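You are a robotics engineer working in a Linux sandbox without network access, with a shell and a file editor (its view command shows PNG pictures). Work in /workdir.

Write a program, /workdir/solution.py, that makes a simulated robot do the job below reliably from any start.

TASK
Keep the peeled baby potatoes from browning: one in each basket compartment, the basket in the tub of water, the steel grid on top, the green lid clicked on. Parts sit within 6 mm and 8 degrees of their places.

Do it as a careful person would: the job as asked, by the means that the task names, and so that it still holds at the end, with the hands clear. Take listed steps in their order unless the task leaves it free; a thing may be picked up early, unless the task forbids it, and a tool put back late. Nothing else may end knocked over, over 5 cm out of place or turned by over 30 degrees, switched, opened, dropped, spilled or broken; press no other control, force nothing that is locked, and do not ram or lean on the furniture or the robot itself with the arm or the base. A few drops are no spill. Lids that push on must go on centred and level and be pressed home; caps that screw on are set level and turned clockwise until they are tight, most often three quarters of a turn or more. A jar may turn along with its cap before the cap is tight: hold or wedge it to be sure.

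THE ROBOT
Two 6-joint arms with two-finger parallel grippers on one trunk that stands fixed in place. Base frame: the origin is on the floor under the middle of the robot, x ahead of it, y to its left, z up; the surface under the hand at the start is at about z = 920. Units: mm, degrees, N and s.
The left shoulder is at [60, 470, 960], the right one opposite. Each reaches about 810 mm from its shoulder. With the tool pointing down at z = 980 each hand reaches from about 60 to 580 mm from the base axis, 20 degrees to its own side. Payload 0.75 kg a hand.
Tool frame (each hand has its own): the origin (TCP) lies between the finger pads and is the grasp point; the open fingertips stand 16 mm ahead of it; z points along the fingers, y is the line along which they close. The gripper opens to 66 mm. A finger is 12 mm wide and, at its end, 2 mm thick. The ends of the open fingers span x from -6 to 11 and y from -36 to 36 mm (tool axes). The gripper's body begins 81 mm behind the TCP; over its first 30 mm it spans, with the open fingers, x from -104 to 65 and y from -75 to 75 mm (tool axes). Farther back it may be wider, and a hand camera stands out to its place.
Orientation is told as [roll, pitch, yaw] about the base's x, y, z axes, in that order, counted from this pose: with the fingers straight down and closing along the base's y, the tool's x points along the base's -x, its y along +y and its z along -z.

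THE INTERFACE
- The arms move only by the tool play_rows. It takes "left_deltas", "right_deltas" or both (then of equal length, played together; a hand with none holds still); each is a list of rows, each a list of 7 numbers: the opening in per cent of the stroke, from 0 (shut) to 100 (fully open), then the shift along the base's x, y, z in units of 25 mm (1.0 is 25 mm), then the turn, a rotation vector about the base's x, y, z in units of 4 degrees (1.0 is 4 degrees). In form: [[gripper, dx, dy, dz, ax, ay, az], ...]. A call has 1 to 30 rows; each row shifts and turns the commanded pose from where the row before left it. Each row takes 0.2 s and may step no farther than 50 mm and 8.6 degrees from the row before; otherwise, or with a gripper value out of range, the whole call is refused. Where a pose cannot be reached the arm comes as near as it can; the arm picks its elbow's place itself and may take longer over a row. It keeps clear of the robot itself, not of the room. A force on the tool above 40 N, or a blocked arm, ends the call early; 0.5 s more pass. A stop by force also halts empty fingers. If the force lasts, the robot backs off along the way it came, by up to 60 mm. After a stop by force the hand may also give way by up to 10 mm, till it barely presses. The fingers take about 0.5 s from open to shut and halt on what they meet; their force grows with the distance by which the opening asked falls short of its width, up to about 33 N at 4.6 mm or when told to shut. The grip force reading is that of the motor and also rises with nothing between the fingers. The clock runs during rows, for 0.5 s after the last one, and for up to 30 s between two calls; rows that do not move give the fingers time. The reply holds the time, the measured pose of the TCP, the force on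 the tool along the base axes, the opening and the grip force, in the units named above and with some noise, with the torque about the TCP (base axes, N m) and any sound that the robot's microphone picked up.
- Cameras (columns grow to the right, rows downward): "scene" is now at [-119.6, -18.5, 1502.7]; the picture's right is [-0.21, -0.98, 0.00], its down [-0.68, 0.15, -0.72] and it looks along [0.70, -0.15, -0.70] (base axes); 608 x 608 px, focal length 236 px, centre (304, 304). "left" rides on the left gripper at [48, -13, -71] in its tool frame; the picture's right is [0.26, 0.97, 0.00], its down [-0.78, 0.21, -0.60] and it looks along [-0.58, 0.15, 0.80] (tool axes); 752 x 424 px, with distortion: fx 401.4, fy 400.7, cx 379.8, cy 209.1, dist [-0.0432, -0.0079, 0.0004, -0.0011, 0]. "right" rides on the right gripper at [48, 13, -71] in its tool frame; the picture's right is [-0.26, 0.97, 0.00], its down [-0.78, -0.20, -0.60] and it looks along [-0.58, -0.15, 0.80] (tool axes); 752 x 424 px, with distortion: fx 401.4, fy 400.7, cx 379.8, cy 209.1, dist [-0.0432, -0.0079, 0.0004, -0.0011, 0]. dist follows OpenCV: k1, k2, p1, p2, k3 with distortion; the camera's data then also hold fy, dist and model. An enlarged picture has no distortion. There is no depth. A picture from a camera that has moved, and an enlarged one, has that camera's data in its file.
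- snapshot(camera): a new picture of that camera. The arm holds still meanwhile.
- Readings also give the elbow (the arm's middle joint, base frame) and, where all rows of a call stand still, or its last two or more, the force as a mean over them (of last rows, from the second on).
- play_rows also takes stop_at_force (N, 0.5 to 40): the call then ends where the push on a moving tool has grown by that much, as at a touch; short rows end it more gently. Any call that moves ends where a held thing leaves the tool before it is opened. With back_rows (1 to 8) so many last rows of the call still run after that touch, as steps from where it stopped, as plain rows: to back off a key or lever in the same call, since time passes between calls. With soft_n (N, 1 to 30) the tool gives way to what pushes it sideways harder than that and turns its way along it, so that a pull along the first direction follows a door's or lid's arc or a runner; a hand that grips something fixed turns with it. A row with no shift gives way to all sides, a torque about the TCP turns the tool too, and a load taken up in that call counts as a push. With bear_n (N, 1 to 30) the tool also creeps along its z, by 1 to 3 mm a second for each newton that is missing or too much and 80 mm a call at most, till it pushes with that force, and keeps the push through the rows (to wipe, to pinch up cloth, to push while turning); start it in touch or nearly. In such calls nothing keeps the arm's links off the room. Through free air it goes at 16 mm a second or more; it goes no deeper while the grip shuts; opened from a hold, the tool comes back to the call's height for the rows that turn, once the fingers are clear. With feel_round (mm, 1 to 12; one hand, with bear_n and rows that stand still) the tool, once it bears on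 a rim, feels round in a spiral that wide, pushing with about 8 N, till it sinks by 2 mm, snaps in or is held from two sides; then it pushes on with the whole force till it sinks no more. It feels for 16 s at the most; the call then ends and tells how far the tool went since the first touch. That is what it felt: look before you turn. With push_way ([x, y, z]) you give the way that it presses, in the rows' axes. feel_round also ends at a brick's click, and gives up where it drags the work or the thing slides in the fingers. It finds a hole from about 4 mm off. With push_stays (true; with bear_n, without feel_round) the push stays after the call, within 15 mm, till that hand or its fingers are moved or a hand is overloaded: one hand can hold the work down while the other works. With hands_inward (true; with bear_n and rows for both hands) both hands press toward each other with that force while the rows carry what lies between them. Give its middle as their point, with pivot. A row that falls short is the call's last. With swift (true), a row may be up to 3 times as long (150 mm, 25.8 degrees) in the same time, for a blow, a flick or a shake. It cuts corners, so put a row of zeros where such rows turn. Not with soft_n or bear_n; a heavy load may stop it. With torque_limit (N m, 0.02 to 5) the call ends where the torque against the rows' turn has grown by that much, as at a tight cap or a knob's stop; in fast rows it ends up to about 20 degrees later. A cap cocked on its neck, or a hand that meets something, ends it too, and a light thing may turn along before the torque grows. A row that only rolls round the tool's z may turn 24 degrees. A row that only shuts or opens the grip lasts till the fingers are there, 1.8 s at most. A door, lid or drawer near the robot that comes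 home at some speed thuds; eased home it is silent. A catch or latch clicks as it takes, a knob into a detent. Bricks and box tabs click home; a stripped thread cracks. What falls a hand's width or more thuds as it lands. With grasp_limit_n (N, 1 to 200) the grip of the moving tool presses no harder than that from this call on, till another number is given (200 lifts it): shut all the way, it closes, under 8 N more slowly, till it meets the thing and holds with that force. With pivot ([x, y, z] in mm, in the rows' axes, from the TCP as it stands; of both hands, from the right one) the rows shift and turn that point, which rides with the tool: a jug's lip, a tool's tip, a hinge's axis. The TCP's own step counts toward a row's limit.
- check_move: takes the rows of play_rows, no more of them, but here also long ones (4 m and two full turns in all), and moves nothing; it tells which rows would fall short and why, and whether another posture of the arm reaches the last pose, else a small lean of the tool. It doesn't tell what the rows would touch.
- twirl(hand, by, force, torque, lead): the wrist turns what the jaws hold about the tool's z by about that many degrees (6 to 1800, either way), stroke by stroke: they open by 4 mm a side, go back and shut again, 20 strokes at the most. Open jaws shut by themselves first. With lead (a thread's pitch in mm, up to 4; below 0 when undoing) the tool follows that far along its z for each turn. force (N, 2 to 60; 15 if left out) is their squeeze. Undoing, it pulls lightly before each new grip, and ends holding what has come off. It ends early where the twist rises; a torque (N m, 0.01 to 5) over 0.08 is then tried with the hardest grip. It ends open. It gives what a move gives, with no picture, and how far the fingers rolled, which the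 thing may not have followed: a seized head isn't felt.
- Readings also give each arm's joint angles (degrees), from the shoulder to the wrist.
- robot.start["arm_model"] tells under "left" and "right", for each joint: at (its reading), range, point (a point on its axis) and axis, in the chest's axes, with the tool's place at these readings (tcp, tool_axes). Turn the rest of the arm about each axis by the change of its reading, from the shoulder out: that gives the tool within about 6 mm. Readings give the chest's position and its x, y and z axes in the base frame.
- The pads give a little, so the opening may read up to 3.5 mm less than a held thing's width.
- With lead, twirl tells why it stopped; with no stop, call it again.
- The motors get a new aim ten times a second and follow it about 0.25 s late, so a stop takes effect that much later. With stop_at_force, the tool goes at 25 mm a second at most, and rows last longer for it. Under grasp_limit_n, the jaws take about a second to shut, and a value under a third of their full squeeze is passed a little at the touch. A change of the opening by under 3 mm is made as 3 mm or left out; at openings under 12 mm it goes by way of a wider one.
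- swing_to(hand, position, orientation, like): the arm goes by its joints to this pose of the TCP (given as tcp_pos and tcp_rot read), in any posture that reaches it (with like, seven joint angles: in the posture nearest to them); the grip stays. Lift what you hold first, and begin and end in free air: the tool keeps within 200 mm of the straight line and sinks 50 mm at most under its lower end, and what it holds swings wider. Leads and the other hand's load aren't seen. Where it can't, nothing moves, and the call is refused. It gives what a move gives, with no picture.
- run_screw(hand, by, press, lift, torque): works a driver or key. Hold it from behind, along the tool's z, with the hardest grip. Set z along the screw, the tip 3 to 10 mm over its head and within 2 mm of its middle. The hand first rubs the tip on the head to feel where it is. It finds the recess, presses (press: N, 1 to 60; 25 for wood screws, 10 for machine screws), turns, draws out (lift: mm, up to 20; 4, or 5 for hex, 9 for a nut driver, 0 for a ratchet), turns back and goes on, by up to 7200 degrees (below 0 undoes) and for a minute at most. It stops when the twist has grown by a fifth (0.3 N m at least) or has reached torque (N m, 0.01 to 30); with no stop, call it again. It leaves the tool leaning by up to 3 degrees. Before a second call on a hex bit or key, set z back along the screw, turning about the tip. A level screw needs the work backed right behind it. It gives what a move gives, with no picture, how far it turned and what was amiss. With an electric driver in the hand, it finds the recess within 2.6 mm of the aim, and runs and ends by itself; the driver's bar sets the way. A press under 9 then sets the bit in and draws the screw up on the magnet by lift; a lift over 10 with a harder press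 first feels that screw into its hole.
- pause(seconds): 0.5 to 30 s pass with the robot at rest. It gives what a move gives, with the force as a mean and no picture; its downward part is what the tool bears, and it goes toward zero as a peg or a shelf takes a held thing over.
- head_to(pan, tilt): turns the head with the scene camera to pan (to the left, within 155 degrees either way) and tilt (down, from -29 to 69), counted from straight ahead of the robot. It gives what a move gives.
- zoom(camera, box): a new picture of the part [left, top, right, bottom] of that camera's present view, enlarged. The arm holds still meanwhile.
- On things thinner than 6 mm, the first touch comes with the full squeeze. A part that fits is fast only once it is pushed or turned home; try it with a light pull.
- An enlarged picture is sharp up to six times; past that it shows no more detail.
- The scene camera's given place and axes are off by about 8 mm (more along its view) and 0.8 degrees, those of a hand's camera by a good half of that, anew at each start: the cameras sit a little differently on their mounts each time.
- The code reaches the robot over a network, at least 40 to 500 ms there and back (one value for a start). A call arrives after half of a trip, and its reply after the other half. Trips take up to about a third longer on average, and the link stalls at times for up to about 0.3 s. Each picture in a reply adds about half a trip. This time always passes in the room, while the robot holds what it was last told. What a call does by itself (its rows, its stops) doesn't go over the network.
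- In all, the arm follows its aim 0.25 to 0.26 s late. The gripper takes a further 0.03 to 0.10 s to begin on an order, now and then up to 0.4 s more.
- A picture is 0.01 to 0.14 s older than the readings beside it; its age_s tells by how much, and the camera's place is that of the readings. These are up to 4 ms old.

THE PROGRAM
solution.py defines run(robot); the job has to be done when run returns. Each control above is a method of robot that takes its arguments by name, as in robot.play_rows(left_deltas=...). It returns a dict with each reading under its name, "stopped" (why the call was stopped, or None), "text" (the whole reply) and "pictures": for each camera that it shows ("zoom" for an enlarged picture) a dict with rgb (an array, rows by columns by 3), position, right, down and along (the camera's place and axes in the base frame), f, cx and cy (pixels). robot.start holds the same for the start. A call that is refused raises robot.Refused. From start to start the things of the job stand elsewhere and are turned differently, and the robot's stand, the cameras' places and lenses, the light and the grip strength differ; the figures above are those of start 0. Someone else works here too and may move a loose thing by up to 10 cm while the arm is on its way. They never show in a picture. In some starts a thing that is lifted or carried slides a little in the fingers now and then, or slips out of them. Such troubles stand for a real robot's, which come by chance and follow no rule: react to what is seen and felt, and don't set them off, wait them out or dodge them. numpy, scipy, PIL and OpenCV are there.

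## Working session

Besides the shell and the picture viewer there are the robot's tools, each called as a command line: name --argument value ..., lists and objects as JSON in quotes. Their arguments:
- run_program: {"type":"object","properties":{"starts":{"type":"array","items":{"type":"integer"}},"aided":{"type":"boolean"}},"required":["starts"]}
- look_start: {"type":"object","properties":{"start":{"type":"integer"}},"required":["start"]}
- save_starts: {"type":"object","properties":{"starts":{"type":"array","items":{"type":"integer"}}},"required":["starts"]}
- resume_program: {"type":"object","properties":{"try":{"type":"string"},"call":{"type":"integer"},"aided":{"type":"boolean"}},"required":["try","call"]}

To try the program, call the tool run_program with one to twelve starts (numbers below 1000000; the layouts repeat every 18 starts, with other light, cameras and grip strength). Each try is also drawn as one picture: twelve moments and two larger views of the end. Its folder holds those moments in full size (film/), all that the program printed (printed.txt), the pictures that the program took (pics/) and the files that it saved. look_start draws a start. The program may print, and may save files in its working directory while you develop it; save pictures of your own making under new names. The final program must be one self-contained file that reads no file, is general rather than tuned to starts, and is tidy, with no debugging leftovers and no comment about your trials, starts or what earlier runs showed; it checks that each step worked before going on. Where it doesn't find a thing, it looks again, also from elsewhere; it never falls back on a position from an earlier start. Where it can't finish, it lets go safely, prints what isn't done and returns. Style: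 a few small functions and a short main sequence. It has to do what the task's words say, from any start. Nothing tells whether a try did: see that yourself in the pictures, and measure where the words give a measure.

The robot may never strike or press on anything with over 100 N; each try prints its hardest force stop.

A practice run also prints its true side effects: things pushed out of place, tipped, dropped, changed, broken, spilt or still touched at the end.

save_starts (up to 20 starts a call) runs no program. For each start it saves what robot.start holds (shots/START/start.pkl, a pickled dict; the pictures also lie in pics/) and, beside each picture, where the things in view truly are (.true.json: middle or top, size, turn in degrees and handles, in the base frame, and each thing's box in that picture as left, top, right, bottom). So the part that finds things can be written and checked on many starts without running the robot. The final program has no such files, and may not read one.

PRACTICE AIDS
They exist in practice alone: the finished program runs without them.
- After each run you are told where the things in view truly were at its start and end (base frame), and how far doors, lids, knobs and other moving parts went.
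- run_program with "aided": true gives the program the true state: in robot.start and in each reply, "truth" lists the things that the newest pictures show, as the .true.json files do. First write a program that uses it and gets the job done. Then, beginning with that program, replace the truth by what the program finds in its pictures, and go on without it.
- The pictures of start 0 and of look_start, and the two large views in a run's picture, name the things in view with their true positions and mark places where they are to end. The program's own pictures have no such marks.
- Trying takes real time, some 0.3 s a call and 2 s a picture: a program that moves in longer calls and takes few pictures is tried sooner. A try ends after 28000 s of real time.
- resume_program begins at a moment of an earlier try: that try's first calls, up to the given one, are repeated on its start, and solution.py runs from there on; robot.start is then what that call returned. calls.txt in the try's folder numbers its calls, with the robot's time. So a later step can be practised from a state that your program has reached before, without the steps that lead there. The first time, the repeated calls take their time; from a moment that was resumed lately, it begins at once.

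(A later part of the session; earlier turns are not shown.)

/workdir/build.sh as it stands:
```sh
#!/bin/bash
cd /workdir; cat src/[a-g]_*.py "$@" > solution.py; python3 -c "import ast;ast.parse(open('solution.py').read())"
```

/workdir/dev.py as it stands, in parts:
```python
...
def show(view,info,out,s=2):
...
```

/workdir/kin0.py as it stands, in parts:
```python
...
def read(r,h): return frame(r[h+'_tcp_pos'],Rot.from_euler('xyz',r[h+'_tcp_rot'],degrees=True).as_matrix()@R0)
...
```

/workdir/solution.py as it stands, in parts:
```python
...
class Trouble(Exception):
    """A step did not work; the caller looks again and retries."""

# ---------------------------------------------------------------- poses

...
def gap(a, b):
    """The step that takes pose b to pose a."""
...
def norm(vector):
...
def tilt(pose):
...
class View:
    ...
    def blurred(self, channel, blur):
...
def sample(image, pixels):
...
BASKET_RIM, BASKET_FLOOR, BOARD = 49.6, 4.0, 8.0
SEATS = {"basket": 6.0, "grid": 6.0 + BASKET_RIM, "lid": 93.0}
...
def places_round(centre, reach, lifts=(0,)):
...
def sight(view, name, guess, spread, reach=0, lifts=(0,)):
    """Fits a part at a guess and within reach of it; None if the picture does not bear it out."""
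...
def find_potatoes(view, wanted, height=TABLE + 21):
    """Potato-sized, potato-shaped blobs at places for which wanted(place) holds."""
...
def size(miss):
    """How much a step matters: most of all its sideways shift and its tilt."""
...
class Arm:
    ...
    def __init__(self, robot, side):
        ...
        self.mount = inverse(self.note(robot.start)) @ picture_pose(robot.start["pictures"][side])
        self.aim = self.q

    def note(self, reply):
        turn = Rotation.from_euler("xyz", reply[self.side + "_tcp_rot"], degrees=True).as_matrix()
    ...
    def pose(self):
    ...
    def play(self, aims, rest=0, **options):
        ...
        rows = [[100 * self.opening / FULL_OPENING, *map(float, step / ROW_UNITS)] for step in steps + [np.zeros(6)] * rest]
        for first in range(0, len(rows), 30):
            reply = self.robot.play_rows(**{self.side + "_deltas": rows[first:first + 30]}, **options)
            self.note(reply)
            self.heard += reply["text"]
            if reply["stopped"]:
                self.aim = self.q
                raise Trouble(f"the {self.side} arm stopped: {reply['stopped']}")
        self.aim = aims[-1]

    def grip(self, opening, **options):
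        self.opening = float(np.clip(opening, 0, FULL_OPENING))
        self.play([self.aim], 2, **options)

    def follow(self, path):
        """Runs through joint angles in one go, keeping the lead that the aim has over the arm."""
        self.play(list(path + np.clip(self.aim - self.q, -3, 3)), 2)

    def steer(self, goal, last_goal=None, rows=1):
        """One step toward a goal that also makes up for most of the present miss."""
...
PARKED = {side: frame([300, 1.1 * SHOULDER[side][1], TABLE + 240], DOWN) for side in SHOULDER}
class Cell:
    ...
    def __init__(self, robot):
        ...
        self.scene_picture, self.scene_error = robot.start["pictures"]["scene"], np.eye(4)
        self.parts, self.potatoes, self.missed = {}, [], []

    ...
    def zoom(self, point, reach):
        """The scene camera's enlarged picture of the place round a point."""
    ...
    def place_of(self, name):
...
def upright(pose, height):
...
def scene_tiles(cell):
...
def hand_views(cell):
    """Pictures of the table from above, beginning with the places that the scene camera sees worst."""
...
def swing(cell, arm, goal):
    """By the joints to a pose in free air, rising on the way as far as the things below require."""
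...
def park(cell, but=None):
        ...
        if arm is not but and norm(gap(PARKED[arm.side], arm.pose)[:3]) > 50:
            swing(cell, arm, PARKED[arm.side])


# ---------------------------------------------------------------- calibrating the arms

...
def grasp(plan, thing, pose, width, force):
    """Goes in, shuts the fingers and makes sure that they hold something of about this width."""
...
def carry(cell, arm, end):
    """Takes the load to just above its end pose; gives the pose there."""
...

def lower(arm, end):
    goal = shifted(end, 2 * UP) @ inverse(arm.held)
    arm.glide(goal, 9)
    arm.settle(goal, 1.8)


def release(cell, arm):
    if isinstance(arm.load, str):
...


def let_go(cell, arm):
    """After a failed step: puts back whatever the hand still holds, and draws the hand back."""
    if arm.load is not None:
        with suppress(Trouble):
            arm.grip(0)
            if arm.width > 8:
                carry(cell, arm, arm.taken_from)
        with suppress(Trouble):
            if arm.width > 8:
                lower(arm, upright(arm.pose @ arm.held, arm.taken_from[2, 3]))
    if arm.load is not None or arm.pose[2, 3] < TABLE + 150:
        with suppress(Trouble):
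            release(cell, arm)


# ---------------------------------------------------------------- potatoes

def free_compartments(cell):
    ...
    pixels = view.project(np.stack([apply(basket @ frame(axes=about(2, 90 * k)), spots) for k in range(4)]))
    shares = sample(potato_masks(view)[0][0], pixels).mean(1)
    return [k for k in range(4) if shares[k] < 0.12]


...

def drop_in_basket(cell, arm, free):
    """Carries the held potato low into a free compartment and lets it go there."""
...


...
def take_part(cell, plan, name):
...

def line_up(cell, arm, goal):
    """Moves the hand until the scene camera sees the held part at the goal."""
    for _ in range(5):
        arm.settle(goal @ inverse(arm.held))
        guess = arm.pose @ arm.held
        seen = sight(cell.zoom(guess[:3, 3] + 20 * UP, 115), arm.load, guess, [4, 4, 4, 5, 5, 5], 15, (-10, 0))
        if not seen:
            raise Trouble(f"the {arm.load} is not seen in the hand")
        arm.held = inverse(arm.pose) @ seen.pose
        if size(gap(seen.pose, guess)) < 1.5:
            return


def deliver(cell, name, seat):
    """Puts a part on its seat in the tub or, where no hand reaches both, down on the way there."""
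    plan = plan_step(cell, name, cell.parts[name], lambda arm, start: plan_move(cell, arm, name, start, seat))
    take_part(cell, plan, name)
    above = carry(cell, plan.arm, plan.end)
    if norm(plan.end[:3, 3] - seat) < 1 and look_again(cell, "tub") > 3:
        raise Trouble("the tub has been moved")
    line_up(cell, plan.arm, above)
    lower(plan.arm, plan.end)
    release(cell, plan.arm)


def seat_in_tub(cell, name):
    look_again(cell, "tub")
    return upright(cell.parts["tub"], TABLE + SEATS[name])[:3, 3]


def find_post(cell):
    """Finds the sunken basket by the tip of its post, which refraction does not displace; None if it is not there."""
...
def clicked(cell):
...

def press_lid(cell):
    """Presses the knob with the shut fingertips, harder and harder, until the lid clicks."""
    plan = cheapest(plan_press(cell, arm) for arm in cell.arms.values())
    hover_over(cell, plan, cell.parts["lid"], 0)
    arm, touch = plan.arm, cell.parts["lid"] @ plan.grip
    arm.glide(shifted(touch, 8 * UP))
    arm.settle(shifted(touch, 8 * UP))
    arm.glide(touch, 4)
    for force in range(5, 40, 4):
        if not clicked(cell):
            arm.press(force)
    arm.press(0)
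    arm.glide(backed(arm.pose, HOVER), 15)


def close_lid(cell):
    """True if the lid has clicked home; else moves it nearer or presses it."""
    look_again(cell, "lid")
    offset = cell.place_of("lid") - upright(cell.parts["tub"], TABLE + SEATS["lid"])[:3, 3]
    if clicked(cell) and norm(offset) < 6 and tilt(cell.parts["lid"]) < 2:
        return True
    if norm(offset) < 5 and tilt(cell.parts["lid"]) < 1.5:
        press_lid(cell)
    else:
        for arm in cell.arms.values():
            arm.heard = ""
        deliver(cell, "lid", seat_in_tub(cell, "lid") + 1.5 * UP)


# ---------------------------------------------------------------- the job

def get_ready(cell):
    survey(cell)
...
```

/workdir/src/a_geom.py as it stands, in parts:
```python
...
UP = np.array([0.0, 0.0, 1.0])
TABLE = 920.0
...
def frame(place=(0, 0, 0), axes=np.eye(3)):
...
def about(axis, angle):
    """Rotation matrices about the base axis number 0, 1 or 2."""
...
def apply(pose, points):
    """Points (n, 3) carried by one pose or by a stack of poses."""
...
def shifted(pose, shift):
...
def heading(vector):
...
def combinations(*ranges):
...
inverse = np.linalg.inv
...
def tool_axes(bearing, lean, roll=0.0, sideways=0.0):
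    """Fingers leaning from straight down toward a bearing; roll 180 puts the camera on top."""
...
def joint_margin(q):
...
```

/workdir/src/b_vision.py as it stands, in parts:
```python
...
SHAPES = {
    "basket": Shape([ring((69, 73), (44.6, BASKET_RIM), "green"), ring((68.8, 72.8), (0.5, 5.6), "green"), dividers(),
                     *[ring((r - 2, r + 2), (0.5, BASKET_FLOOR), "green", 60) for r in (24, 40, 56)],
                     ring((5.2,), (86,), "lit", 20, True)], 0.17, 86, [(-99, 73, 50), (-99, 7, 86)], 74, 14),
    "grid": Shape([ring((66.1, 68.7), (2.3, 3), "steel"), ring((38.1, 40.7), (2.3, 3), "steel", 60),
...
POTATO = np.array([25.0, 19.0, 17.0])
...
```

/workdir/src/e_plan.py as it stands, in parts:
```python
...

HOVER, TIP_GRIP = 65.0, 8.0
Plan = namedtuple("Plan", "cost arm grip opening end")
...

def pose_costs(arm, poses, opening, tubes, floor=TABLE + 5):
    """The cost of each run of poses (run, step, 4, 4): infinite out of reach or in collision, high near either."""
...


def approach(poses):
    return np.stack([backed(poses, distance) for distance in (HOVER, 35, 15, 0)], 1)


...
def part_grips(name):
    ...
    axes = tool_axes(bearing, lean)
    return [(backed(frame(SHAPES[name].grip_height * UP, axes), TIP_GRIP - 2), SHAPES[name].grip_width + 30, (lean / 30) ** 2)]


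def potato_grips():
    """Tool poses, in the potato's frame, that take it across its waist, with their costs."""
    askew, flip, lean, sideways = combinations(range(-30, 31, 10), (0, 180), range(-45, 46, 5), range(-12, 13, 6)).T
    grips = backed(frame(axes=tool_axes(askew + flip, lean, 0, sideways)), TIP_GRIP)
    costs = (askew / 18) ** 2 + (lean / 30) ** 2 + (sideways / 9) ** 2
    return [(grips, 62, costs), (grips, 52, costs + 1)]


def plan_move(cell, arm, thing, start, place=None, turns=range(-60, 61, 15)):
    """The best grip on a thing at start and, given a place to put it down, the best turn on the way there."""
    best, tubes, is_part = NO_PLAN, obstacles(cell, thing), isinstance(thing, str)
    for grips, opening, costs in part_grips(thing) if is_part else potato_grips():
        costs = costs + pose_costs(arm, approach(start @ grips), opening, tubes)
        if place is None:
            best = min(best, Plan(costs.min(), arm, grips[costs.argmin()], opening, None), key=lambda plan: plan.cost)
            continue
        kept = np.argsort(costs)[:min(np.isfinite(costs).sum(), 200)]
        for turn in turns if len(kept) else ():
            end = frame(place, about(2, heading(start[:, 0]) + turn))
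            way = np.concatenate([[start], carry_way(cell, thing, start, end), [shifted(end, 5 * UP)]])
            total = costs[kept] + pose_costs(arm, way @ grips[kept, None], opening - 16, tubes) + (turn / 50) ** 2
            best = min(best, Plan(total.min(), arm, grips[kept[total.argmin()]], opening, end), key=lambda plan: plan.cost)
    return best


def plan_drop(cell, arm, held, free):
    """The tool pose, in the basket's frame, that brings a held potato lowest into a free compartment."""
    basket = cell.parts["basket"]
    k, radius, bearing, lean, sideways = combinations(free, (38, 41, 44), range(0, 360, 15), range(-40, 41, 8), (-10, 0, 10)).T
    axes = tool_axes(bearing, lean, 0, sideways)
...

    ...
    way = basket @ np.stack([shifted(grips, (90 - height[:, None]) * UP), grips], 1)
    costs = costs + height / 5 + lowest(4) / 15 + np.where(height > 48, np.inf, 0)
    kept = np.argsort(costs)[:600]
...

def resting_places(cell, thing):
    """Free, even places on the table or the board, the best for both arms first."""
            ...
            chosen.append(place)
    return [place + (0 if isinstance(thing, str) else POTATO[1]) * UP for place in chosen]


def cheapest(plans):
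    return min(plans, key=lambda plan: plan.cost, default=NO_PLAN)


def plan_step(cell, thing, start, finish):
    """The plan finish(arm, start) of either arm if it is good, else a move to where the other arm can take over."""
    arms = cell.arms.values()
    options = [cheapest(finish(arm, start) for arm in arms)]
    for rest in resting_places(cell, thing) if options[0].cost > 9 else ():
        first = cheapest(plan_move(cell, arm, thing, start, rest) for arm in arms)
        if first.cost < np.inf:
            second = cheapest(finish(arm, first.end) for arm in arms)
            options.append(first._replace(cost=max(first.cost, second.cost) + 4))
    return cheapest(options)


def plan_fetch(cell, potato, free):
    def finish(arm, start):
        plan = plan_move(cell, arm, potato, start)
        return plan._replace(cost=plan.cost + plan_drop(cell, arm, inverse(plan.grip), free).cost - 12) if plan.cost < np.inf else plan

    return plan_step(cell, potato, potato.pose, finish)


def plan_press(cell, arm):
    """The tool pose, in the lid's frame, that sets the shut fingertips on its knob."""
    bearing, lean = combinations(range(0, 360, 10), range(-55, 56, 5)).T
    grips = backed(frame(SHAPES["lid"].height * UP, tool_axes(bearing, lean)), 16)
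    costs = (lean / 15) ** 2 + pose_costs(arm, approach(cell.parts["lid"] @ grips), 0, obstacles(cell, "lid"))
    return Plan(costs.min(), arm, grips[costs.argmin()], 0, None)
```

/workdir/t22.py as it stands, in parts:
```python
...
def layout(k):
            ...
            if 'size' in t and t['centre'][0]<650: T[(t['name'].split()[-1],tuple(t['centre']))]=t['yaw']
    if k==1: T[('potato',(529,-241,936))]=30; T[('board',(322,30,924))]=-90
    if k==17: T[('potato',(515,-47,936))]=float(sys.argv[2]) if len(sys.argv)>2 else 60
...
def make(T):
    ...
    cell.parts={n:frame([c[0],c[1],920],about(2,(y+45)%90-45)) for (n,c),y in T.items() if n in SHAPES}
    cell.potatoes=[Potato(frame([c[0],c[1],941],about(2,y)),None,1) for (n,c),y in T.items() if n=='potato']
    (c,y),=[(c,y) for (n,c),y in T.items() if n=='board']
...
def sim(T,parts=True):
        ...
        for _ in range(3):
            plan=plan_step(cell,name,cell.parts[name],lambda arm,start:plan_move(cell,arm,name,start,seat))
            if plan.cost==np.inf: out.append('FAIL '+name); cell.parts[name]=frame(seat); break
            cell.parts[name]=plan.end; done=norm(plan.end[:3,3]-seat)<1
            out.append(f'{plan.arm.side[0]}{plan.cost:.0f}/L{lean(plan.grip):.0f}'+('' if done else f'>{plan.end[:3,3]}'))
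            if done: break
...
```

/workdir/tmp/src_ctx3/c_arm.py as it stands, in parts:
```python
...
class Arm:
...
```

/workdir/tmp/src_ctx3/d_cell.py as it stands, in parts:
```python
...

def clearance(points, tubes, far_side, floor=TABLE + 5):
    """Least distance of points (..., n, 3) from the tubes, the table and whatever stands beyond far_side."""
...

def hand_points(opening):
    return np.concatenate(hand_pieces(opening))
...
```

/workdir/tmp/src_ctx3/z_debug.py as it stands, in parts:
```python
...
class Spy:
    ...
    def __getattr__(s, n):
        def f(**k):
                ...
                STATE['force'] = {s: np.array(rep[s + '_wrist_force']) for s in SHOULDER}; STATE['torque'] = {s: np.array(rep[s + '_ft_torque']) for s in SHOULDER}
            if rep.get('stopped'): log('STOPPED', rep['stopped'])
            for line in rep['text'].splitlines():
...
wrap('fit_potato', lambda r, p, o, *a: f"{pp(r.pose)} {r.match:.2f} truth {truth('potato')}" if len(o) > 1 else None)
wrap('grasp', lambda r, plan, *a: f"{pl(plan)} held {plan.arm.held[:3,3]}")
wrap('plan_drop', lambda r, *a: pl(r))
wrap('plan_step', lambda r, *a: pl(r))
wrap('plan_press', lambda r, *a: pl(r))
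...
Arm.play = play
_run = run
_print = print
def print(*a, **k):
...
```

```bash
cd /workdir; cat > mkresume.py <<'E'
import sys,re,numpy as np
run=sys.argv[1]; call=int(sys.argv[2])
L=[l for l in open(f'runs/{run}/log.txt').read().splitlines() if l.startswith('[') and int(l[1:].split()[0])<=call]
scene=[l for l in L if ' SCENE ' in l][-1]
errs=[[float(x) for x in re.search(r'calibrate \[(.*?)\]',l).group(1).split()] for l in L if re.search(r'\] calibrate \[',l)]
parts={n:([float(x) for x in p.split()],float(y)) for n,p,y in re.findall(r"'(\w+)': '\[(.*?)\] tilt \S+ yaw (\S+?)'",scene)}
for l in L:
    m=re.search(r'look_again (\w+) moved \S+ \[(.*?)\] tilt \S+ yaw (\S+)',l)
    if m: parts[m.group(1)]=([float(x) for x in m.group(2).split()],float(m.group(3)))
print(f'''

def resumed(robot):
    class R:
        start = dict(robot.start)
    if 'left_tcp_pos' not in R.start: R.start.update(robot.pause(seconds=0.5))
    R.start['pictures'] = {{c: robot.snapshot(camera=c)['pictures'][c] for c in ('left', 'right', 'scene')}}
    robot.start = R.start
    cell = Cell(robot)
    cell.scene_error = np.array({scene.split(' SCENE ')[1].split(' (')[0]})
    cell.arms['left'].errors, cell.arms['right'].errors = np.array({errs[0]}), np.array({errs[-1]})
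    cell.parts = {{n: frame(p, about(2, y)) for n, (p, y) in {parts}.items()}}
    return cell
''')
E
python3 mkresume.py 009_start11 441 > tmp/res.py; cat > tmp/exp.py <<'E'

def _run(robot):
    cell = resumed(robot)
    arm = cell.arms['right']
    r = robot.check_move(right_deltas=[[60,0,0,0,0,0,0]]); print('CHECK', r['text'][:500], [k for k in r])
    r = robot.check_move(right_deltas=[[60,40,0,0,0,0,0]]); print('CHECK', r['text'][:700])
    r = robot.pause(seconds=0.5); print(r['right_tcp_pos'], r['right_tcp_rot'])
    for k in range(2):
        r = robot.swing_to(hand='right', position=r['right_tcp_pos'], orientation=r['right_tcp_rot'], like=r['right_joint angles']); print('SWING', r['text'][:300] if k else '', r['right_tcp_pos'], r['right_tcp_rot'], r['clock'])
        r2 = robot.check_move(right_deltas=[[60,40,0,0,0,0,0]]); print('CHECK', r2['text'][:300])
    arm.note(r); arm.aim = arm.q
    look_again(cell, 'lid')
    plan = cheapest(plan_press(cell, arm) for arm in cell.arms.values())
    hover_over(cell, plan, cell.parts["lid"], 0)
    arm, touch = plan.arm, cell.parts["lid"] @ plan.grip
    arm.glide(shifted(touch, 8 * UP))
    arm.settle(shifted(touch, 8 * UP))
    arm.glide(touch, 4)
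    for force in range(5, 34, 4):
        arm.press(force)
    arm.press(0)
    arm.glide(backed(arm.pose, HOVER), 15)
    park(cell)
    look_again(cell, 'lid')
    r = robot.play_rows(right_deltas=[[60,1.9,0,0,0,0,0]]*10); print('FAR', r['stopped'], r['text'][:500])
    r = robot.check_move(right_deltas=[[60,40,0,0,0,0,0]]); print('CHECK', r['text'][:300])
E
sed -i "/^wrap('fit_potato'/d" src/z_debug.py; ./build.sh src/z_debug.py tmp/res.py tmp/exp.py
```

```text
(no output)
```

resume_program --try "009_start11" --call 440 --aided true

```text
start 11: the program ran to its end; ended at 684 s after 26 calls; force stops 1, the hardest at 42 N; side effects: soak lid is still touched; picture: runs/010_start11/film.png
truly, at the start (base frame, mm): soaking basket middle [520.0, 127.0, 963.0], turned -92.0 degrees; baby potato middle [354.0, 164.0, 945.0], turned -156.0 degrees; baby potato middle [365.0, 77.0, 945.0], turned 42.0 degrees; baby potato middle [382.0, 2.0, 945.0], turned 78.0 degrees; baby potato middle [335.0, -85.0, 945.0], turned -28.0 degrees; steel sinker grid middle [505.0, -58.0, 934.0], turned -90.0 degrees; soaking tub lid middle [421.0, -482.0, 938.0], turned -3.0 degrees; glass soaking tub middle [445.0, -240.0, 970.0], turned -90.0 degrees; narrow prep board middle [358.0, 33.0, 924.0], turned -89.0 degrees
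truly, at the end (base frame, mm): soaking tub lid middle [445.0, -240.0, 1032.0], turned -3.0 degrees; glass soaking tub middle [445.0, -240.0, 970.0], turned -90.0 degrees; measuring jug middle [680.0, -100.0, 992.0], turned -90.0 degrees; narrow prep board middle [358.0, 33.0, 924.0], turned -88.0 degrees; cloth drawer middle [509.0, -500.0, 781.0], slid to 0.0 (shut 0.0, open 350.0); sponge middle [670.0, 120.0, 936.0]
truly, parts that move: cloth drawer slides from 0 (shut) to 350 (open) mm: 0 at the start, 0 to 0 on the way, 0 at the end
CHECK every row is in reach ['stopped', 'text', 'every row is in reach', 'truth', 'pictures']
CHECK right hand would fall short: row 1 (row 1: joint 5 at its end (1 is at the shoulder); short by 787.0 mm and 0.0 degrees; no clear posture reaches the last pose from here)
[308.6, -510.0, 1157.9] [1.0, -1.1, 2.1]
SWING  [308.9, -510.0, 1156.6] [1.0, -0.9, 2.1] 658.6
CHECK right hand would fall short: row 1 (row 1: joint 5 at its end (1 is at the shoulder); short by 790.0 mm and 0.0 degrees; no clear posture reaches the last pose from here)
SWING clock: 659.6
left_tcp_pos: [299.9, 518.2, 1174.5]
left_tcp_rot: [-0.7, -4.8, -1.3]
left_wrist_force: [-1.5, 0.8, 0.2]
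left_ft_torque: [0.01, 0.05, -0.02]
left_width: 27.0
left_gripper_force: 0.1
left_joint angles: [-12.8, -20.5, 0.0, 88.6, 1.9, 107.4, -13.5]
left_elbow: [12.1, 459.2, 1262.0]
right_t [308.6, -510.0, 1155.5] [1.0, -0.7, 2.1] 659.6
CHECK right hand would fall short: row 1 (row 1: joint 5 at its end (1 is at the shoulder); short by 790.0 mm and 0.0 degrees; no clear posture reaches the last pose from here)
 "solution.py", line 530, in press
    self.play(list(np.linspace(self.aim, self.q + np.degrees(lead), 4)[1:]), 2)
    ~~~~~~~~~^^^^^^^^^^^^^^^^^^^^^^^^^^^^^^^^^^^^^^^^^^^^^^^^^^^^^^^^^^^^^^^^^^
  File "solution.py", line 1293, in play
    _play(self, *a, **k)
    ~~~~~^^^^^^^^^^^^^^^
  File "solution.py", line 490, in play
    raise Trouble(f"the {self.side} arm stopped: {reply['stopped']}")
<run_path>.Trouble: the right arm stopped: stopped in row 4 (right hand): the force on the tool passed its limit at 42 N (the readings are from after the stop); the commanded pose is now the measured one
```

```bash
cd /workdir; cut -c1-220 runs/010_start11/log.txt | grep -v "^ " | head -30
```

```text
[4 0s] PRINT CHECK every row is in reach ['stopped', 'text', 'every row is in reach', 'truth', 'pictures']
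[5 0s] PRINT CHECK right hand would fall short: row 1 (row 1: joint 5 at its end (1 is at the shoulder); short by 787.0 mm and 0.0 degrees; no clear posture reaches the last pose from here)
[6 658s] PRINT [308.6, -510.0, 1157.9] [1.0, -1.1, 2.1]
[7 659s] PRINT SWING  [308.9, -510.0, 1156.6] [1.0, -0.9, 2.1] 658.6
[8 659s] PRINT CHECK right hand would fall short: row 1 (row 1: joint 5 at its end (1 is at the shoulder); short by 790.0 mm and 0.0 degrees; no clear posture reaches the last pose from here)
[9 660s] PRINT SWING clock: 659.6
left_tcp_pos: [299.9, 518.2, 1174.5]
left_tcp_rot: [-0.7, -4.8, -1.3]
left_wrist_force: [-1.5, 0.8, 0.2]
left_ft_torque: [0.01, 0.05, -0.02]
left_width: 27.0
left_gripper_force: 0.1
left_joint angles: [-12.8, -20.5, 0.0, 88.6, 1.9, 107.4, -13.5]
left_elbow: [12.1, 459.2, 1262.0]
right_t [308.6, -510.0, 1155.5] [1.0, -0.7, 2.1] 659.6
[10 660s] PRINT CHECK right hand would fall short: row 1 (row 1: joint 5 at its end (1 is at the shoulder); short by 790.0 mm and 0.0 degrees; no clear posture reaches the last pose from here)
[11 660s] sight lid match 0.83 [ 439.2 -245.2 1014.4] tilt 0.1 yaw 0 off [-0.1  0.   0.1  0.   0.1 -0. ] sd [1.2 0.6 1.  0.2 0.2] truth [(445, -240, 1032, 0)] (0 calls 0.1s)
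[11 660s] look_again lid moved 0.1 [ 439.2 -245.2 1014.4] tilt 0.1 yaw 0 (1 calls 1.1s)
[11 660s] plan_press cost inf left [13.1  0.  45.2] lean 55 to 180 x 180 open 0 end None (0 calls 0.0s)
[11 660s] plan_press cost 0.1 right [-1.4  0.  51.9] lean 5 to 0 x 180 open 0 end None (0 calls 0.1s)
[12 665s] swing right [ 432.3 -245.3 1131.1] lean 5 to 1 x 180 q [ 32.  17.  54.  -2. 106.  29.] miss [ 0.   1.3  5.3  0.5 -0.8 -0.2] (1 calls 4.2s)
[12 665s] settle right miss [ 0.   1.3  5.3  0.5 -0.8 -0.2] lead [ 0.2 -0.2 -0.7 -0.1 -0.1  0.3] (0 calls 0.0s)
[17 670s] glide right [ 437.9 -245.2 1074.3] lean 5 to 1 x 180 miss [-0.5 -0.5  0.2 -0.  -0.1 -0.2] w 0.0 (5 calls 4.5s)
[17 670s] settle right miss [-0.5 -0.5  0.2 -0.  -0.1 -0.2] lead [-0.  -1.8  0.5 -0.1 -0.7  0.3] (0 calls 0.0s)
[19 672s] glide right [ 437.9 -245.2 1066.3] lean 5 to 1 x 180 miss [-0.5 -0.3 -1.4 -0.2  0.1  0.1] w 0.0 (2 calls 1.8s)
[20 674s] press 5 N [ 438.5 -245.4 1065.3] lean 5 to -1 x 180 lead [-0.   0.4  0.1  0.2  0.1 -0. ] force [-2.7 -1.6  6.8] (1 calls 2.1s)
[21 676s] press 9 N [ 438.6 -245.4 1065.2] lean 5 to -1 x 180 lead [ 0.   0.9  0.7  0.1  0.1 -0.1] force [ 1.2  0.1 17.6] (1 calls 3.0s)
[22 677s] press 13 N [ 438.7 -245.5 1065.1] lean 5 to -1 x 180 lead [0.  1.4 1.  0.1 0.2 0. ] force [ 0.6  0.4 22.3] (1 calls 3.1s)
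[23 679s] press 17 N [ 438.8 -245.5 1065. ] lean 5 to -2 x 180 lead [-0.   1.7  1.4  0.2  0.1 -0. ] force [ 1.   0.2 28.9] (1 calls 3.5s)
[24 681s] press 21 N [ 438.7 -245.6 1065.1] lean 5 to -2 x 180 lead [0.  2.3 1.5 0.2 0.3 0. ] force [-1.9 -1.6 25.6] (1 calls 3.4s)
```

```bash
cd /workdir; awk '/look_again lid/{c++} c>=2' runs/009_start12/log.txt | grep -E "sight|look_again|grip |line_up|TEXT|press |PRINT|glide.* 10[45][0-9]\.?[0-9]?\] " | sed -E 's/\([0-9]+ calls.*//' | cut -c1-200 | head -70
```

```text
[382 568s] look_again lid moved 0.0 [ 526.2 -410.4  919.9] tilt 0.1 yaw 0 
[383 568s] sight rim match 0.51 [486.1 -93.1 919.8] tilt 0.2 yaw 0 off [ 0.3  0.1 -0.1 -0.1 -0.   0. ] sd [3.6 0.8 2.5 0.3 0.4] truth [] 
[383 568s] look_again tub moved 0.1 [485.8 -93.1 920. ] tilt 0.1 yaw 0 
[387 576s] sight lid match 0.86 [ 526.6 -410.   921.3] tilt 0.0 yaw 0 off [ 0.4  0.4  1.5  0.1  0.  -0. ] sd [0.5 0.5 0.5 0.3 0.3] truth [(531, -403, 938, 0)] 
[394 584s] grip right width 28.9 
[411 608s] sight rim match 0.50 [485.4 -93.  920. ] tilt 0.1 yaw 0 off [-0.4  0.1  0.1 -0.   0.1 -0. ] sd [18.8  9.2 31.9  1.9  5.6] truth [] 
[411 608s] look_again tub moved 0.8 [485.  -92.8 920.1] tilt 0.1 yaw 0 
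[414 610s] sight lid match 0.90 [ 486.   -90.3 1033.9] tilt 6.5 yaw -0 off [ 0.   2.8 -6.   5.4 -3.1 -0. ] sd [1.3 0.5 1.  0.3 0.3] truth [(491, -85, 1052, 6)] 
[417 613s] sight lid match 0.91 [ 486.   -92.9 1039. ] tilt 0.6 yaw 0 off [ 0.7  0.1 -0.2  0.1  0.1 -0. ] sd [1.2 0.5 0.9 0.2 0.3] truth [(491, -86, 1057, 1)] 
[417 613s] line_up miss [-0.2 -0.2  0.5 -0.6  0.3 -0. ] 
[420 616s] glide right [ 485.4  -94.  1053.6] lean 19 to 34 x -139 miss [-1.2 -0.5 -1.3  0.1  0.1 -0. ] w 29.6 
[421 618s] grip right width 43.7 
[428 630s] sight lid match 0.84 [ 487.3  -92.  1016.9] tilt 2.6 yaw 0 off [ 0.2  0.7 -0.9  1.7 -2.   0. ] sd [1.3 0.4 1.1 0.2 0.2] truth [(492, -85, 1035, 3)] 
[428 630s] look_again lid moved 1.1 [ 487.3  -92.  1016.9] tilt 2.6 yaw 0 
[429 630s] sight rim none 
[432 630s] sight rim none 
[433 630s] sight rim none 
[434 630s] sight rim none 
[435 630s] sight rim none 
[437 639s] sight rim none 
[437 639s] sight rim none 
[440 653s] sight rim none 
[440 653s] sight rim match 0.41 [478.9 -78.7 926.6] tilt 3.0 yaw 0 off [-2.1 12.3  6.6  1.9  2.3 -0. ] sd [3.8 4.9 3.2 1.5 1.5] truth [] 
[440 653s] look_again tub moved 16.4 [479.7 -77.3 920. ] tilt 0.0 yaw 0 
[445 668s] sight lid match 0.81 [ 486.9  -91.7 1017.9] tilt 2.5 yaw 0 off [-0.3  0.3  1.   0.   0.1  0. ] sd [0.6 0.5 0.5 0.3 0.3] truth [(492, -85, 1035, 3)] 
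[451 675s] glide right [ 483.9  -94.2 1048.2] lean 28 to 40 x -140 miss [ 0.3  0.1 -0.4 -0.2 -0.2 -0.5] w 61.4 
[452 676s] grip right width 28.9 
[455 679s] sight rim match 0.58 [485.3 -92.9 920. ] tilt 0.1 yaw 0 off [  5.5 -15.6  -0.    0.1   0.1   0. ] sd [30.8 15.  31.3  3.3  1.7] truth [] 
[455 679s] look_again tub moved 16.6 [485.3 -92.9 920. ] tilt 0.1 yaw 0 
[455 679s] PRINT Starting the step anew: the tub has been moved.
[456 681s] grip right width 28.9 
[460 686s] glide right [ 486.1  -89.8 1049.9] lean 25 to 40 x -140 miss [-1.  -0.6 -4.  -0.1  0.3 -0.4] w 28.9 
[463 689s] grip right width 42.9 
[470 702s] sight lid match 0.82 [ 487.8  -88.2 1018. ] tilt 3.5 yaw -0 off [-0.7  0.  -5.3  2.6 -0.7  0. ] sd [1.3 0.4 1.1 0.2 0.2] truth [(493, -82, 1036, 3)] 
[470 702s] look_again lid moved 5.3 [ 487.8  -88.2 1018. ] tilt 3.5 yaw -0 
[471 702s] sight rim match 0.27 [484.7 -92.9 920. ] tilt 0.1 yaw 0 off [-0.6 -0.   0.   0.   0.  -0. ] sd [21.6 11.1 29.5  2.4  3.6] truth [] 
[471 702s] look_again tub moved 0.6 [484.9 -93.2 920. ] tilt 0.0 yaw 0 
[475 711s] sight lid match 0.79 [ 487.1  -87.6 1019.1] tilt 3.4 yaw -0 off [-0.7  0.6  1.1 -0.   0.1  0. ] sd [0.6 0.5 0.5 0.3 0.3] truth [(493, -82, 1036, 3)] 
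[481 718s] glide right [ 484.5  -90.9 1049.3] lean 28 to 43 x -141 miss [ 1.1  0.7 -0.7  0.3  0.   0. ] w 62.2 
[483 720s] grip right width 28.9 
[486 723s] sight rim match 0.56 [485.  -93.3 920.1] tilt 0.1 yaw 0 off [ 0.2 -0.1  0.  -0.   0.   0. ] sd [38.1 18.7 50.3  3.8  5.6] truth [] 
[486 723s] look_again tub moved 0.3 [485.1 -93.3 920. ] tilt 0.0 yaw 0 
[490 727s] sight lid match 0.95 [ 485.1  -92.  1038.6] tilt 0.2 yaw -1 off [ 0.   1.3 -0.7  0.  -0.1  0. ] sd [1.2 0.5 0.9 0.3 0.3] truth [(491, -85, 1057, 0)] 
[490 727s] line_up miss [-0.2 -1.2  0.9 -0.1  0.1  0.1] 
[494 732s] grip right width 42.5 
[501 744s] sight lid match 0.78 [ 486.   -93.  1014.1] tilt 0.1 yaw -1 off [ 0.8  0.3 -4.7  0.   0.  -0. ] sd [1.4 0.5 1.1 0.2 0.2] truth [(491, -86, 1032, 0)] 
[501 744s] look_again lid moved 4.8 [ 486.   -93.  1014.1] tilt 0.1 yaw -1 
[501 744s] plan_press cost 11.4 left [-7.9  9.4 46.3] lean 50 to -50 x 130 open 0 end None 
[501 744s] plan_press cost 2.8 right [-5.2 -4.3 50.5] lean 25 to 40 x -140 open 0 end None 
[517 766s] press 5 N [ 482.   -97.1 1070.3] lean 26 to 40 x -141 lead [ 0.4  0.9  0.  -1.1  0.8  0.7] force [ 5.   4.7 12.2] 
[518 768s] press 9 N [ 482.2  -97.5 1070. ] lean 27 to 41 x -141 lead [ 0.2  1.6  0.1 -0.5  1.5  0.1] force [ 3.1  3.8 14.8] 
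[519 770s] TEXT heard: snap
[519 770s] press 13 N [ 482.   -98.2 1069.4] lean 27 to 43 x -141 lead [ 0.4  1.9  0.8 -1.1  1.3  0.9] force [ 8.7  7.3 19.5] 
[520 771s] press 0 N [ 481.8  -98.4 1069.6] lean 27 to 45 x -141 lead [ 0.4  0.7 -1.2 -1.3  1.3  0.9] force [6.5 7.2 7.3] 
[527 784s] sight lid match 0.79 [ 486.2  -93.1 1012.9] tilt 0.1 yaw -1 off [ 0.2 -0.1 -1.2 -0.  -0.   0. ] sd [1.3 0.5 1.1 0.2 0.2] truth [(492, -86, 1031, 0)] 
[527 784s] look_again lid moved 1.2 [ 486.2  -93.1 1012.9] tilt 0.1 yaw -1 
[527 784s] PRINT Done: the potatoes are under water, under the grid and the lid.
```

```bash
cd /workdir; python3 - <<'E'
import re
def sub(path,a,b,new):
    s=open(path).read(); i=s.index(a); j=s.index(b,i) if b else len(s)
    open(path,'w').write(s[:i]+new+s[j:])
def rep(path,a,b):
    s=open(path).read(); assert s.count(a)==1,(a,s.count(a)); open(path,'w').write(s.replace(a,b))
P='src/e_plan.py'
sub(P,'def pose_costs','def approach','''def rank(arm, poses, costs, opening, tubes, count=1):
    """Numbers and costs of the best runs of poses (run, step, 4, 4): in reach, clear of things and not near either limit."""
    q = arm.joints_for(poses)
    margin = joint_margin(q).min(1)
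    costs = costs + np.maximum(12 - margin, 0) ** 2 / 40 + np.maximum(50 - q[..., 2].min(1), 0) ** 2 / 200
    waiting = np.flatnonzero((margin > 0) & (abs(np.diff(q, axis=1)).max((1, 2)) < 60))
    waiting, kept = waiting[np.argsort(costs[waiting])], waiting[:0]
    while len(waiting) and (len(kept) < count or costs[waiting[0]] < costs[kept[-1]]):
        runs, waiting = np.split(waiting, [100])
        room = clearance(apply(poses[runs], hand_points(opening)), tubes, poses[runs][..., 0, 3] + 85).min(1)
        costs[runs] += np.maximum(8 - room, 0) ** 2 / 10
        kept = np.r_[kept, runs[room > 0]]
        kept = kept[np.argsort(costs[kept])[:count]]
    return kept, costs[kept]


def best_plan(arm, grips, poses, costs, opening, tubes):
    kept, costs = rank(arm, poses, costs, opening, tubes)
    return Plan(costs[0], arm, grips[kept[0]], opening, None) if len(kept) else NO_PLAN


def cheapest(plans):
    return min(plans, key=lambda plan: plan.cost, default=NO_PLAN)


''')
sub(P,'def potato_grips','def plan_drop','''def potato_grips():
    """Tool poses, in the potato's frame, that take it across its waist: deep and wide open, or less so where room is short."""
    askew, flip, lean, sideways = combinations(range(-50, 51, 10), (0, 180), range(-50, 51, 5), range(-24, 25, 6)).T
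    grips = frame(axes=tool_axes(askew + flip, lean, 0, sideways))
    costs = (askew / 18) ** 2 + (lean / 30) ** 2 + (sideways / 9) ** 2
    return [(backed(grips, depth), opening, costs + more) for depth, opening, more in ((8, 62, 0), (8, 52, 1), (12, 52, 3))]


def ways_to_take(cell, arm, thing, start, count):
    """For each kind of grip on a thing at start: the best few grips, their opening and their costs."""
    for grips, opening, costs in part_grips(thing) if isinstance(thing, str) else potato_grips():
        kept, costs = rank(arm, approach(start @ grips), costs, opening, obstacles(cell, thing), count)
        if len(kept):
            yield grips[kept], opening, costs


def plan_move(cell, arm, thing, start, places):
    """For each place, the best grip on a thing at start, and the best turn on its way there."""
    plans = [[] for _ in places]
    for grips, opening, costs in ways_to_take(cell, arm, thing, start, 200):
        for k, turn in combinations(range(len(places)), range(-60, 61, 15)).astype(int):
            end = frame(places[k], about(2, heading(start[:, 0]) + turn))
            way = np.concatenate([[start], carry_way(cell, thing, start, end), [shifted(end, 3 * UP)]])
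            plan = best_plan(arm, grips, way @ grips[:, None], costs + (turn / 50) ** 2, opening - 12, obstacles(cell, thing))
            plans[k].append(plan._replace(opening=opening, end=end))
    return [cheapest(group) for group in plans]


''')
sub(P,'    costs = costs + height / 5','def resting_places','''    low = height < 48
    return best_plan(arm, grips[low], way[low], (costs + height / 5 + lowest(4) / 15)[low], 45, obstacles(cell, "basket"))


''')
sub(P,'def cheapest(plans):\n    return min(plans, key=lambda plan: plan.cost, default=NO_PLAN)\n\n\ndef plan_step',None,'''def plan_step(cell, thing, start, finish):
    """The plan finish(arm, start) of either arm if it is good, else a move to where either arm can go on from."""
    arms = cell.arms.values()
    options = [cheapest(finish(arm, start) for arm in arms)]
    if options[0].cost > 9:
        places = resting_places(cell, thing)
        for first in map(cheapest, zip(*(plan_move(cell, arm, thing, start, places) for arm in arms))):
            if first.cost < np.inf:
                second = cheapest(finish(arm, first.end) for arm in arms)
                options.append(first._replace(cost=max(first.cost, second.cost) + 4))
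    return cheapest(options)


def plan_fetch(cell, potato, free):
    def finish(arm, start):
        plan = cheapest(Plan(costs[0], arm, grips[0], opening, None)
                        for grips, opening, costs in ways_to_take(cell, arm, potato, start, 1))
        return plan._replace(cost=plan.cost + plan_drop(cell, arm, inverse(plan.grip), free).cost - 12) if plan.arm else plan

    return plan_step(cell, potato, potato.pose, finish)


def plan_press(cell, arm):
    """The tool pose, in the lid's frame, that sets the shut fingertips on its knob."""
    bearing, lean = combinations(range(0, 360, 10), range(-55, 56, 5)).T
    grips = backed(frame(SHAPES["lid"].height * UP, tool_axes(bearing, lean)), 16)
    return best_plan(arm, grips, approach(cell.parts["lid"] @ grips), (lean / 15) ** 2, 0, obstacles(cell, "lid"))
''')
rep(P,'HOVER, TIP_GRIP = 65.0, 8.0','HOVER = 65.0')
rep(P,'TIP_GRIP - 2)','6)')
rep(P,'else POTATO[1]) * UP','else POTATO[2]) * UP')
D='src/d_cell.py'
sub(D,'def clearance','def hand_points','''def clearance(points, tubes, far_side):
    """Least distance of points (..., n, 3) from the tubes, the table and whatever stands beyond far_side."""
    x, y, z = np.moveaxis(points, -1, 0).astype(np.float32, order="C")
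    least = np.minimum(z - TABLE - 2, np.maximum(np.asarray(far_side)[..., None] - x, z - TABLE - 160))
    for cx, cy, inner, outer, top in np.float32(tubes):
        r = np.sqrt((x - cx) ** 2 + (y - cy) ** 2)
        least = np.minimum(least, np.maximum(np.maximum(r - outer, inner - r), z - top))
    return least.min(-1)


''')
s=open('t22.py').read().replace("plan_move(cell,arm,name,start,seat))","plan_move(cell,arm,name,start,[seat])[0])").replace("else 60","else 115").replace("(529,-241,936))]=30","(529,-241,936))]=115").replace("frame([c[0],c[1],941]","frame([c[0],c[1],941 if c[0]<500 else 937]")
s=s.replace("/L{lean(plan.grip):.0f}'","/L{lean(plan.grip):.0f}{\"u\" if plan.grip[2,0]<-0.01 else \"t\"}'")
open('t22.py','w').write(s)
E
python3 t22.py 'range(18)'
```

```text
0 l0 l1 l1 l2 | l4/L10u>[315.   0. 928.] r0/L15u | r2/L25u | r0/L0t | press r L5 4s
1 l0 l1 r6>[315.   0. 945.] l1 r10>[315. -30. 945.] l1 | r4/L50t | r1/L15u | r0/L0t | press r L0 14s
2 l0 l0 l1 l1 | l6/L15u>[365.  60. 928.] r2/L40u | l4/L45t | r0/L15u | press r L20 3s
3 l-0 l0 l1 l1 | l6/L5u>[360.  70. 928.] r2/L35u | l4/L45t | r0/L15u | press r L20 3s
4 l0 l0 l1 r16>[410.  90. 945.] l1 | l8/L15u>[410. 110. 928.] r4/L55t | l3/L45t | r1/L30u | press r L30 5s
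5 l0 l0 l1 l5 | l10/L0t>[360. 160. 928.] r6/L55t | l2/L25u | r1/L30u | press l L25 3s
6 l0 l2 l1 l4 | r3/L45u | r1/L15u | r0/L0t | press r L0 2s
7 l0 l0 l1 l1 | l6/L15u>[365.  60. 928.] r2/L40u | l4/L45t | r0/L15u | press r L20 4s
8 l2 l0 l1 l1 | l6/L0t>[320. 110. 928.] r2/L45t | l2/L30u | r0/L15u | press r L20 4s
9 l0 l-0 l1 l1 | l6/L15u>[365.  60. 928.] r2/L40u | l4/L45t | r0/L15u | press r L20 4s
10 l0 l0 l1 l1 | l6/L15u>[365.  60. 928.] r2/L40u | l4/L45t | r0/L15u | press r L20 3s
11 l0 l2 l2 l2 | l4/L20u>[360.   0. 928.] r0/L15u | r2/L25u | r0/L0t | press r L5 4s
12 l0 l0 l1 l2 | l6/L20u>[415.  60. 928.] r2/L45t | l6/L25u>[420.  90. 928.] r2/L40u | r1/L25u | press r L25 4s
13 l0 l0 l1 l1 | l6/L0t>[360.  70. 928.] r2/L35u | l4/L45t | r0/L15u | press r L20 3s
14 l0 l1 l1 l1 | l8/L15u>[415. 110. 928.] r4/L55t | l3/L45t | r1/L30u | press r L30 3s
15 l0 l0 l1 l2 | l5/L20u>[315.  10. 928.] r1/L25u | r3/L45t | r0/L0t | press r L5 4s
16 l-0 l1 l2 l1 | l6/L15u>[360.  60. 928.] r2/L35u | l4/L45t | r0/L15u | press r L20 4s
17 l0 l0 l1 r21>[325. 100. 945.] l1 | l6/L0t>[325. 110. 928.] r2/L45t | l2/L30u | r0/L15u | press r L20 5s
```

```bash
cd /workdir; cat > ed.py <<'E'
def sub(path,a,b,new):
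    s=open(path).read(); i=s.index(a); j=s.index(b,i+1) if b else len(s)
    open(path,'w').write(s[:i]+new+s[j:])
def rep(path,a,b):
    s=open(path).read(); assert s.count(a)==1,(a,s.count(a)); open(path,'w').write(s.replace(a,b))
A,B,C,D,P,J,G,Z=('src/'+n+'.py' for n in 'a_geom b_vision c_arm d_cell e_plan f_job g_main z_debug'.split())
E
python3 - <<'E'
from ed import *
rep(C,'''        self.aim = self.q

    def note''','''        self.aim, self.astray = self.q, False

    def note''')
sub(C,'        for first in range(0, len(rows), 30):','    def grip','''        for first in range(0, len(rows), 30):
            reply = self.robot.play_rows(**{self.side + "_deltas": rows[first:first + 30]}, **options)
            self.note(reply)
            self.heard += reply["text"]
            if reply["stopped"] or first + 30 >= len(rows) and abs(self.q - aims[-1]).max() > 14:
                self.aim, self.astray = self.q, True
                raise Trouble(f"the {self.side} arm stopped: {reply['stopped'] or 'it fell short'}")
        self.aim = aims[-1]

    def reset_aim(self):
        """A stop leaves the motors' aim unknown; in free air, this sets it to the present pose."""
        reply = self.robot.pause(seconds=0.5)
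        self.robot.swing_to(hand=self.side, position=reply[self.side + "_tcp_pos"], orientation=reply[self.side + "_tcp_rot"],
                            like=reply[self.side + "_joint angles"])
        self.note(reply)
        self.aim, self.astray = self.q, False

''')
rep(D,'''            swing(cell, arm, PARKED[arm.side])
''','''            swing(cell, arm, PARKED[arm.side])
        if arm is not but and arm.astray:
            arm.reset_aim()
''')
sub(J,'def lower','def release','''def lower(arm, end):
    goal = end @ inverse(arm.held)
    arm.glide(goal, 9)
    arm.settle(goal, 1.5)


''')
sub(J,'def let_go','# ------','''def let_go(cell, arm):
    """After a failed step: puts back whatever the hand still holds, and draws the hand back."""
    mishaps = Trouble, cell.robot.Refused
    if arm.load is not None:
        with suppress(*mishaps):
            arm.grip(0)
            if arm.width > 8:
                carry(cell, arm, arm.taken_from)
        with suppress(*mishaps):
            if arm.width > 8:
                lower(arm, upright(arm.pose @ arm.held, arm.taken_from[2, 3]))
    if arm.load is not None or arm.pose[2, 3] < TABLE + 170:
        with suppress(*mishaps):
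            release(cell, arm)


''')
sub(J,'    shares = sample(potato_masks','def drop_in_basket','''    shares = ((sample(view.blurred("pale", 1), pixels) > 125) & (sample(view.blurred("green", 1), pixels) < 18)).mean(1)
    return [k for k in range(4) if shares[k] < 0.07]


def loose_potatoes(cell, views, height):
    """The potatoes outside the basket that these views show."""
    places = places_round(np.array([cell.place_of("tub")[0] + 35, -60, height]), (205, 570))
    for name in ("basket", "tub"):
        places = places[norm((places - cell.place_of(name))[:, :2]) > 88]
    found = []
    for potato in sorted((p for view in views for p in find_potatoes(view, places, 0.82)), key=lambda p: -p.match):
        if all(norm(potato.pose[:3, 3] - other.pose[:3, 3]) > 28 for other in found):
            found.append(potato)
    return found


def choose_potato(cell, free):
    """The potato to fetch next and the plan for it; the hands' cameras search where the scene camera shows none."""
    lying = TABLE + POTATO[2]
    for views, height in chain([(scene_tiles(cell), lying + BOARD / 2)], (([view], lying) for view in hand_views(cell))):
        cell.potatoes, best = loose_potatoes(cell, views, height), (NO_PLAN, None)
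        for potato in sorted(cell.potatoes, key=lambda p: norm(p.pose[:3, 3] - cell.place_of("basket"))):
            misses = sum(norm(potato.pose[:3, 3] - other) < 25 for other in cell.missed)
            plan = plan_fetch(cell, potato, free) if misses < 4 else NO_PLAN
            doubt = 5 * misses + 200 * max(0.93 - potato.match, 0)
            best = min(best, (plan._replace(cost=plan.cost + doubt), potato), key=lambda pair: pair[0].cost)
            if best[0].cost < 5:
                break
        if best[1]:
            return best
    raise Trouble("no loose potato is to be seen within reach")


def take_potato(cell, plan, potato):
    place = potato.pose[:3, 3]
    cell.missed.append(place)
    hover_over(cell, plan, potato.pose, plan.opening)
    near = find_potatoes(cell.snapshot(plan.arm), places_round(place, 9), 0.55)
    if not near or norm(near[0].pose[:3, 3] - place) > 13:
        raise Trouble("the potato is not where it was")
    grasp(plan, potato, frame(crossing(place, [potato, near[0]]), potato.pose[:3, :3]), 2 * POTATO[1], 15)
    cell.missed.pop()
    cell.potatoes = [other for other in cell.potatoes if other is not potato]


''')
sub(J,'def line_up','def seat_in_tub','''def line_up(cell, arm, goal):
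    """Moves the hand until the scene camera sees the held part at the goal."""
    for _ in range(5):
        arm.settle(goal @ inverse(arm.held), 0.8)
        guess = arm.pose @ arm.held
        seen = sight(cell.zoom(guess[:3, 3] + 20 * UP, 115), arm.load, guess, [4, 4, 4, 5, 5, 5], 15, (-10, 0))
        if not seen:
            raise Trouble(f"the {arm.load} is not seen in the hand")
        arm.held = inverse(arm.pose) @ seen.pose
        if size(gap(seen.pose, guess)) < 1.5:
            return


def deliver(cell, name, seat):
    """Puts a part on its seat in the tub or, where no hand reaches both, down on the way there."""
    plan = plan_step(cell, name, cell.parts[name], lambda arm, start: plan_move(cell, arm, name, start, [seat])[0])
    arm, seated = plan.arm, plan.arm and norm(plan.end[:3, 3] - seat) < 1
    take_part(cell, plan, name)
    above = carry(cell, arm, plan.end)
    if seated and look_again(cell, "tub") > 3:
        raise Trouble("the tub has been moved")
    line_up(cell, arm, above)
    if seated:
        mouth = upright(plan.end, TABLE + SHAPES["tub"].height + 3) @ inverse(arm.held)
        arm.glide(mouth, 9)
        arm.settle(mouth, 0.7)
    lower(arm, plan.end)
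    release(cell, arm)


''')
sub(J,'def press_lid',None,'''def press_lid(cell):
    """Presses the knob firmly with the shut fingertips, then harder until the lid has clicked."""
    plan = cheapest(plan_press(cell, arm) for arm in cell.arms.values())
    hover_over(cell, plan, cell.parts["lid"], 0)
    arm, touch = plan.arm, cell.parts["lid"] @ plan.grip
    arm.glide(shifted(touch, 8 * UP))
    arm.settle(shifted(touch, 8 * UP))
    arm.glide(touch, 4)
    for force in range(5, 34, 4):
        if force < 18 or not clicked(cell):
            arm.press(force)
            cell.pressed = force > 16
    arm.press(0)
    arm.glide(backed(arm.pose, HOVER), 15)


def close_lid(cell):
    """True if the lid has been pressed home and has clicked; else moves it nearer or presses it."""
    look_again(cell, "lid")
    offset = cell.place_of("lid") - upright(cell.parts["tub"], TABLE + SEATS["lid"])[:3, 3]
    if norm(offset) < 6 and tilt(cell.parts["lid"]) < 1.3:
        if cell.pressed and clicked(cell):
            return True
        press_lid(cell)
        return False
    cell.pressed = False
    for arm in cell.arms.values():
        arm.heard = ""
    if offset[2] < -40:
        look_again(cell, "tub")
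    deliver(cell, "lid", upright(cell.parts["tub"], TABLE + SEATS["lid"])[:3, 3])
''')
rep(D,'self.parts, self.potatoes, self.missed = {}, [], []','self.parts, self.potatoes, self.missed, self.pressed = {}, [], [], False')
rep(Z,"wrap('grasp'","wrap('crossing', lambda r, p, q: f\"{r} from {p} near {q[1].pose[:3,3]} turn {heading(q[0].pose[:,0]):.0f} {heading(q[1].pose[:,0]):.0f} match {q[1].match:.2f} truth {[t for t in truth('potato') if norm(r-t[:3])<30]}\")\nwrap('reset_aim', lambda r, arm: arm.side, Arm)\nwrap('grasp'")
rep(Z,"_run = run\n",'''_park = park
def park(cell, but=None):
    _park(cell, but)
    if but is None and len(cell.parts) == 4:
        state = dict(scene=cell.scene_error, parts=cell.parts, potatoes=[tuple(p) for p in cell.potatoes], arms={s: (a.errors, a.aim, a.opening) for s, a in cell.arms.items()})
        with open('states.pkl', 'ab') as f: pickle.dump((STATE['call'], state), f)
_run = run
''')
rep(Z,"            if rep.get('stopped')","            if n == 'play_rows' and any(w in rep['text'] for w in ('short', 'reach', 'near')): log('ODD', rep['text'][:300])\n            if rep.get('stopped')")
rep(Z,"wrap('plan_drop', lambda r, *a: pl(r))\n","wrap('plan_drop', lambda r, c, arm, *a: pl(r) if arm.load is not None else None)\n")
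E
./build.sh src/z_debug.py; python3 -m pyflakes solution.py 2>/dev/null | head
```

```text
(no output)
```

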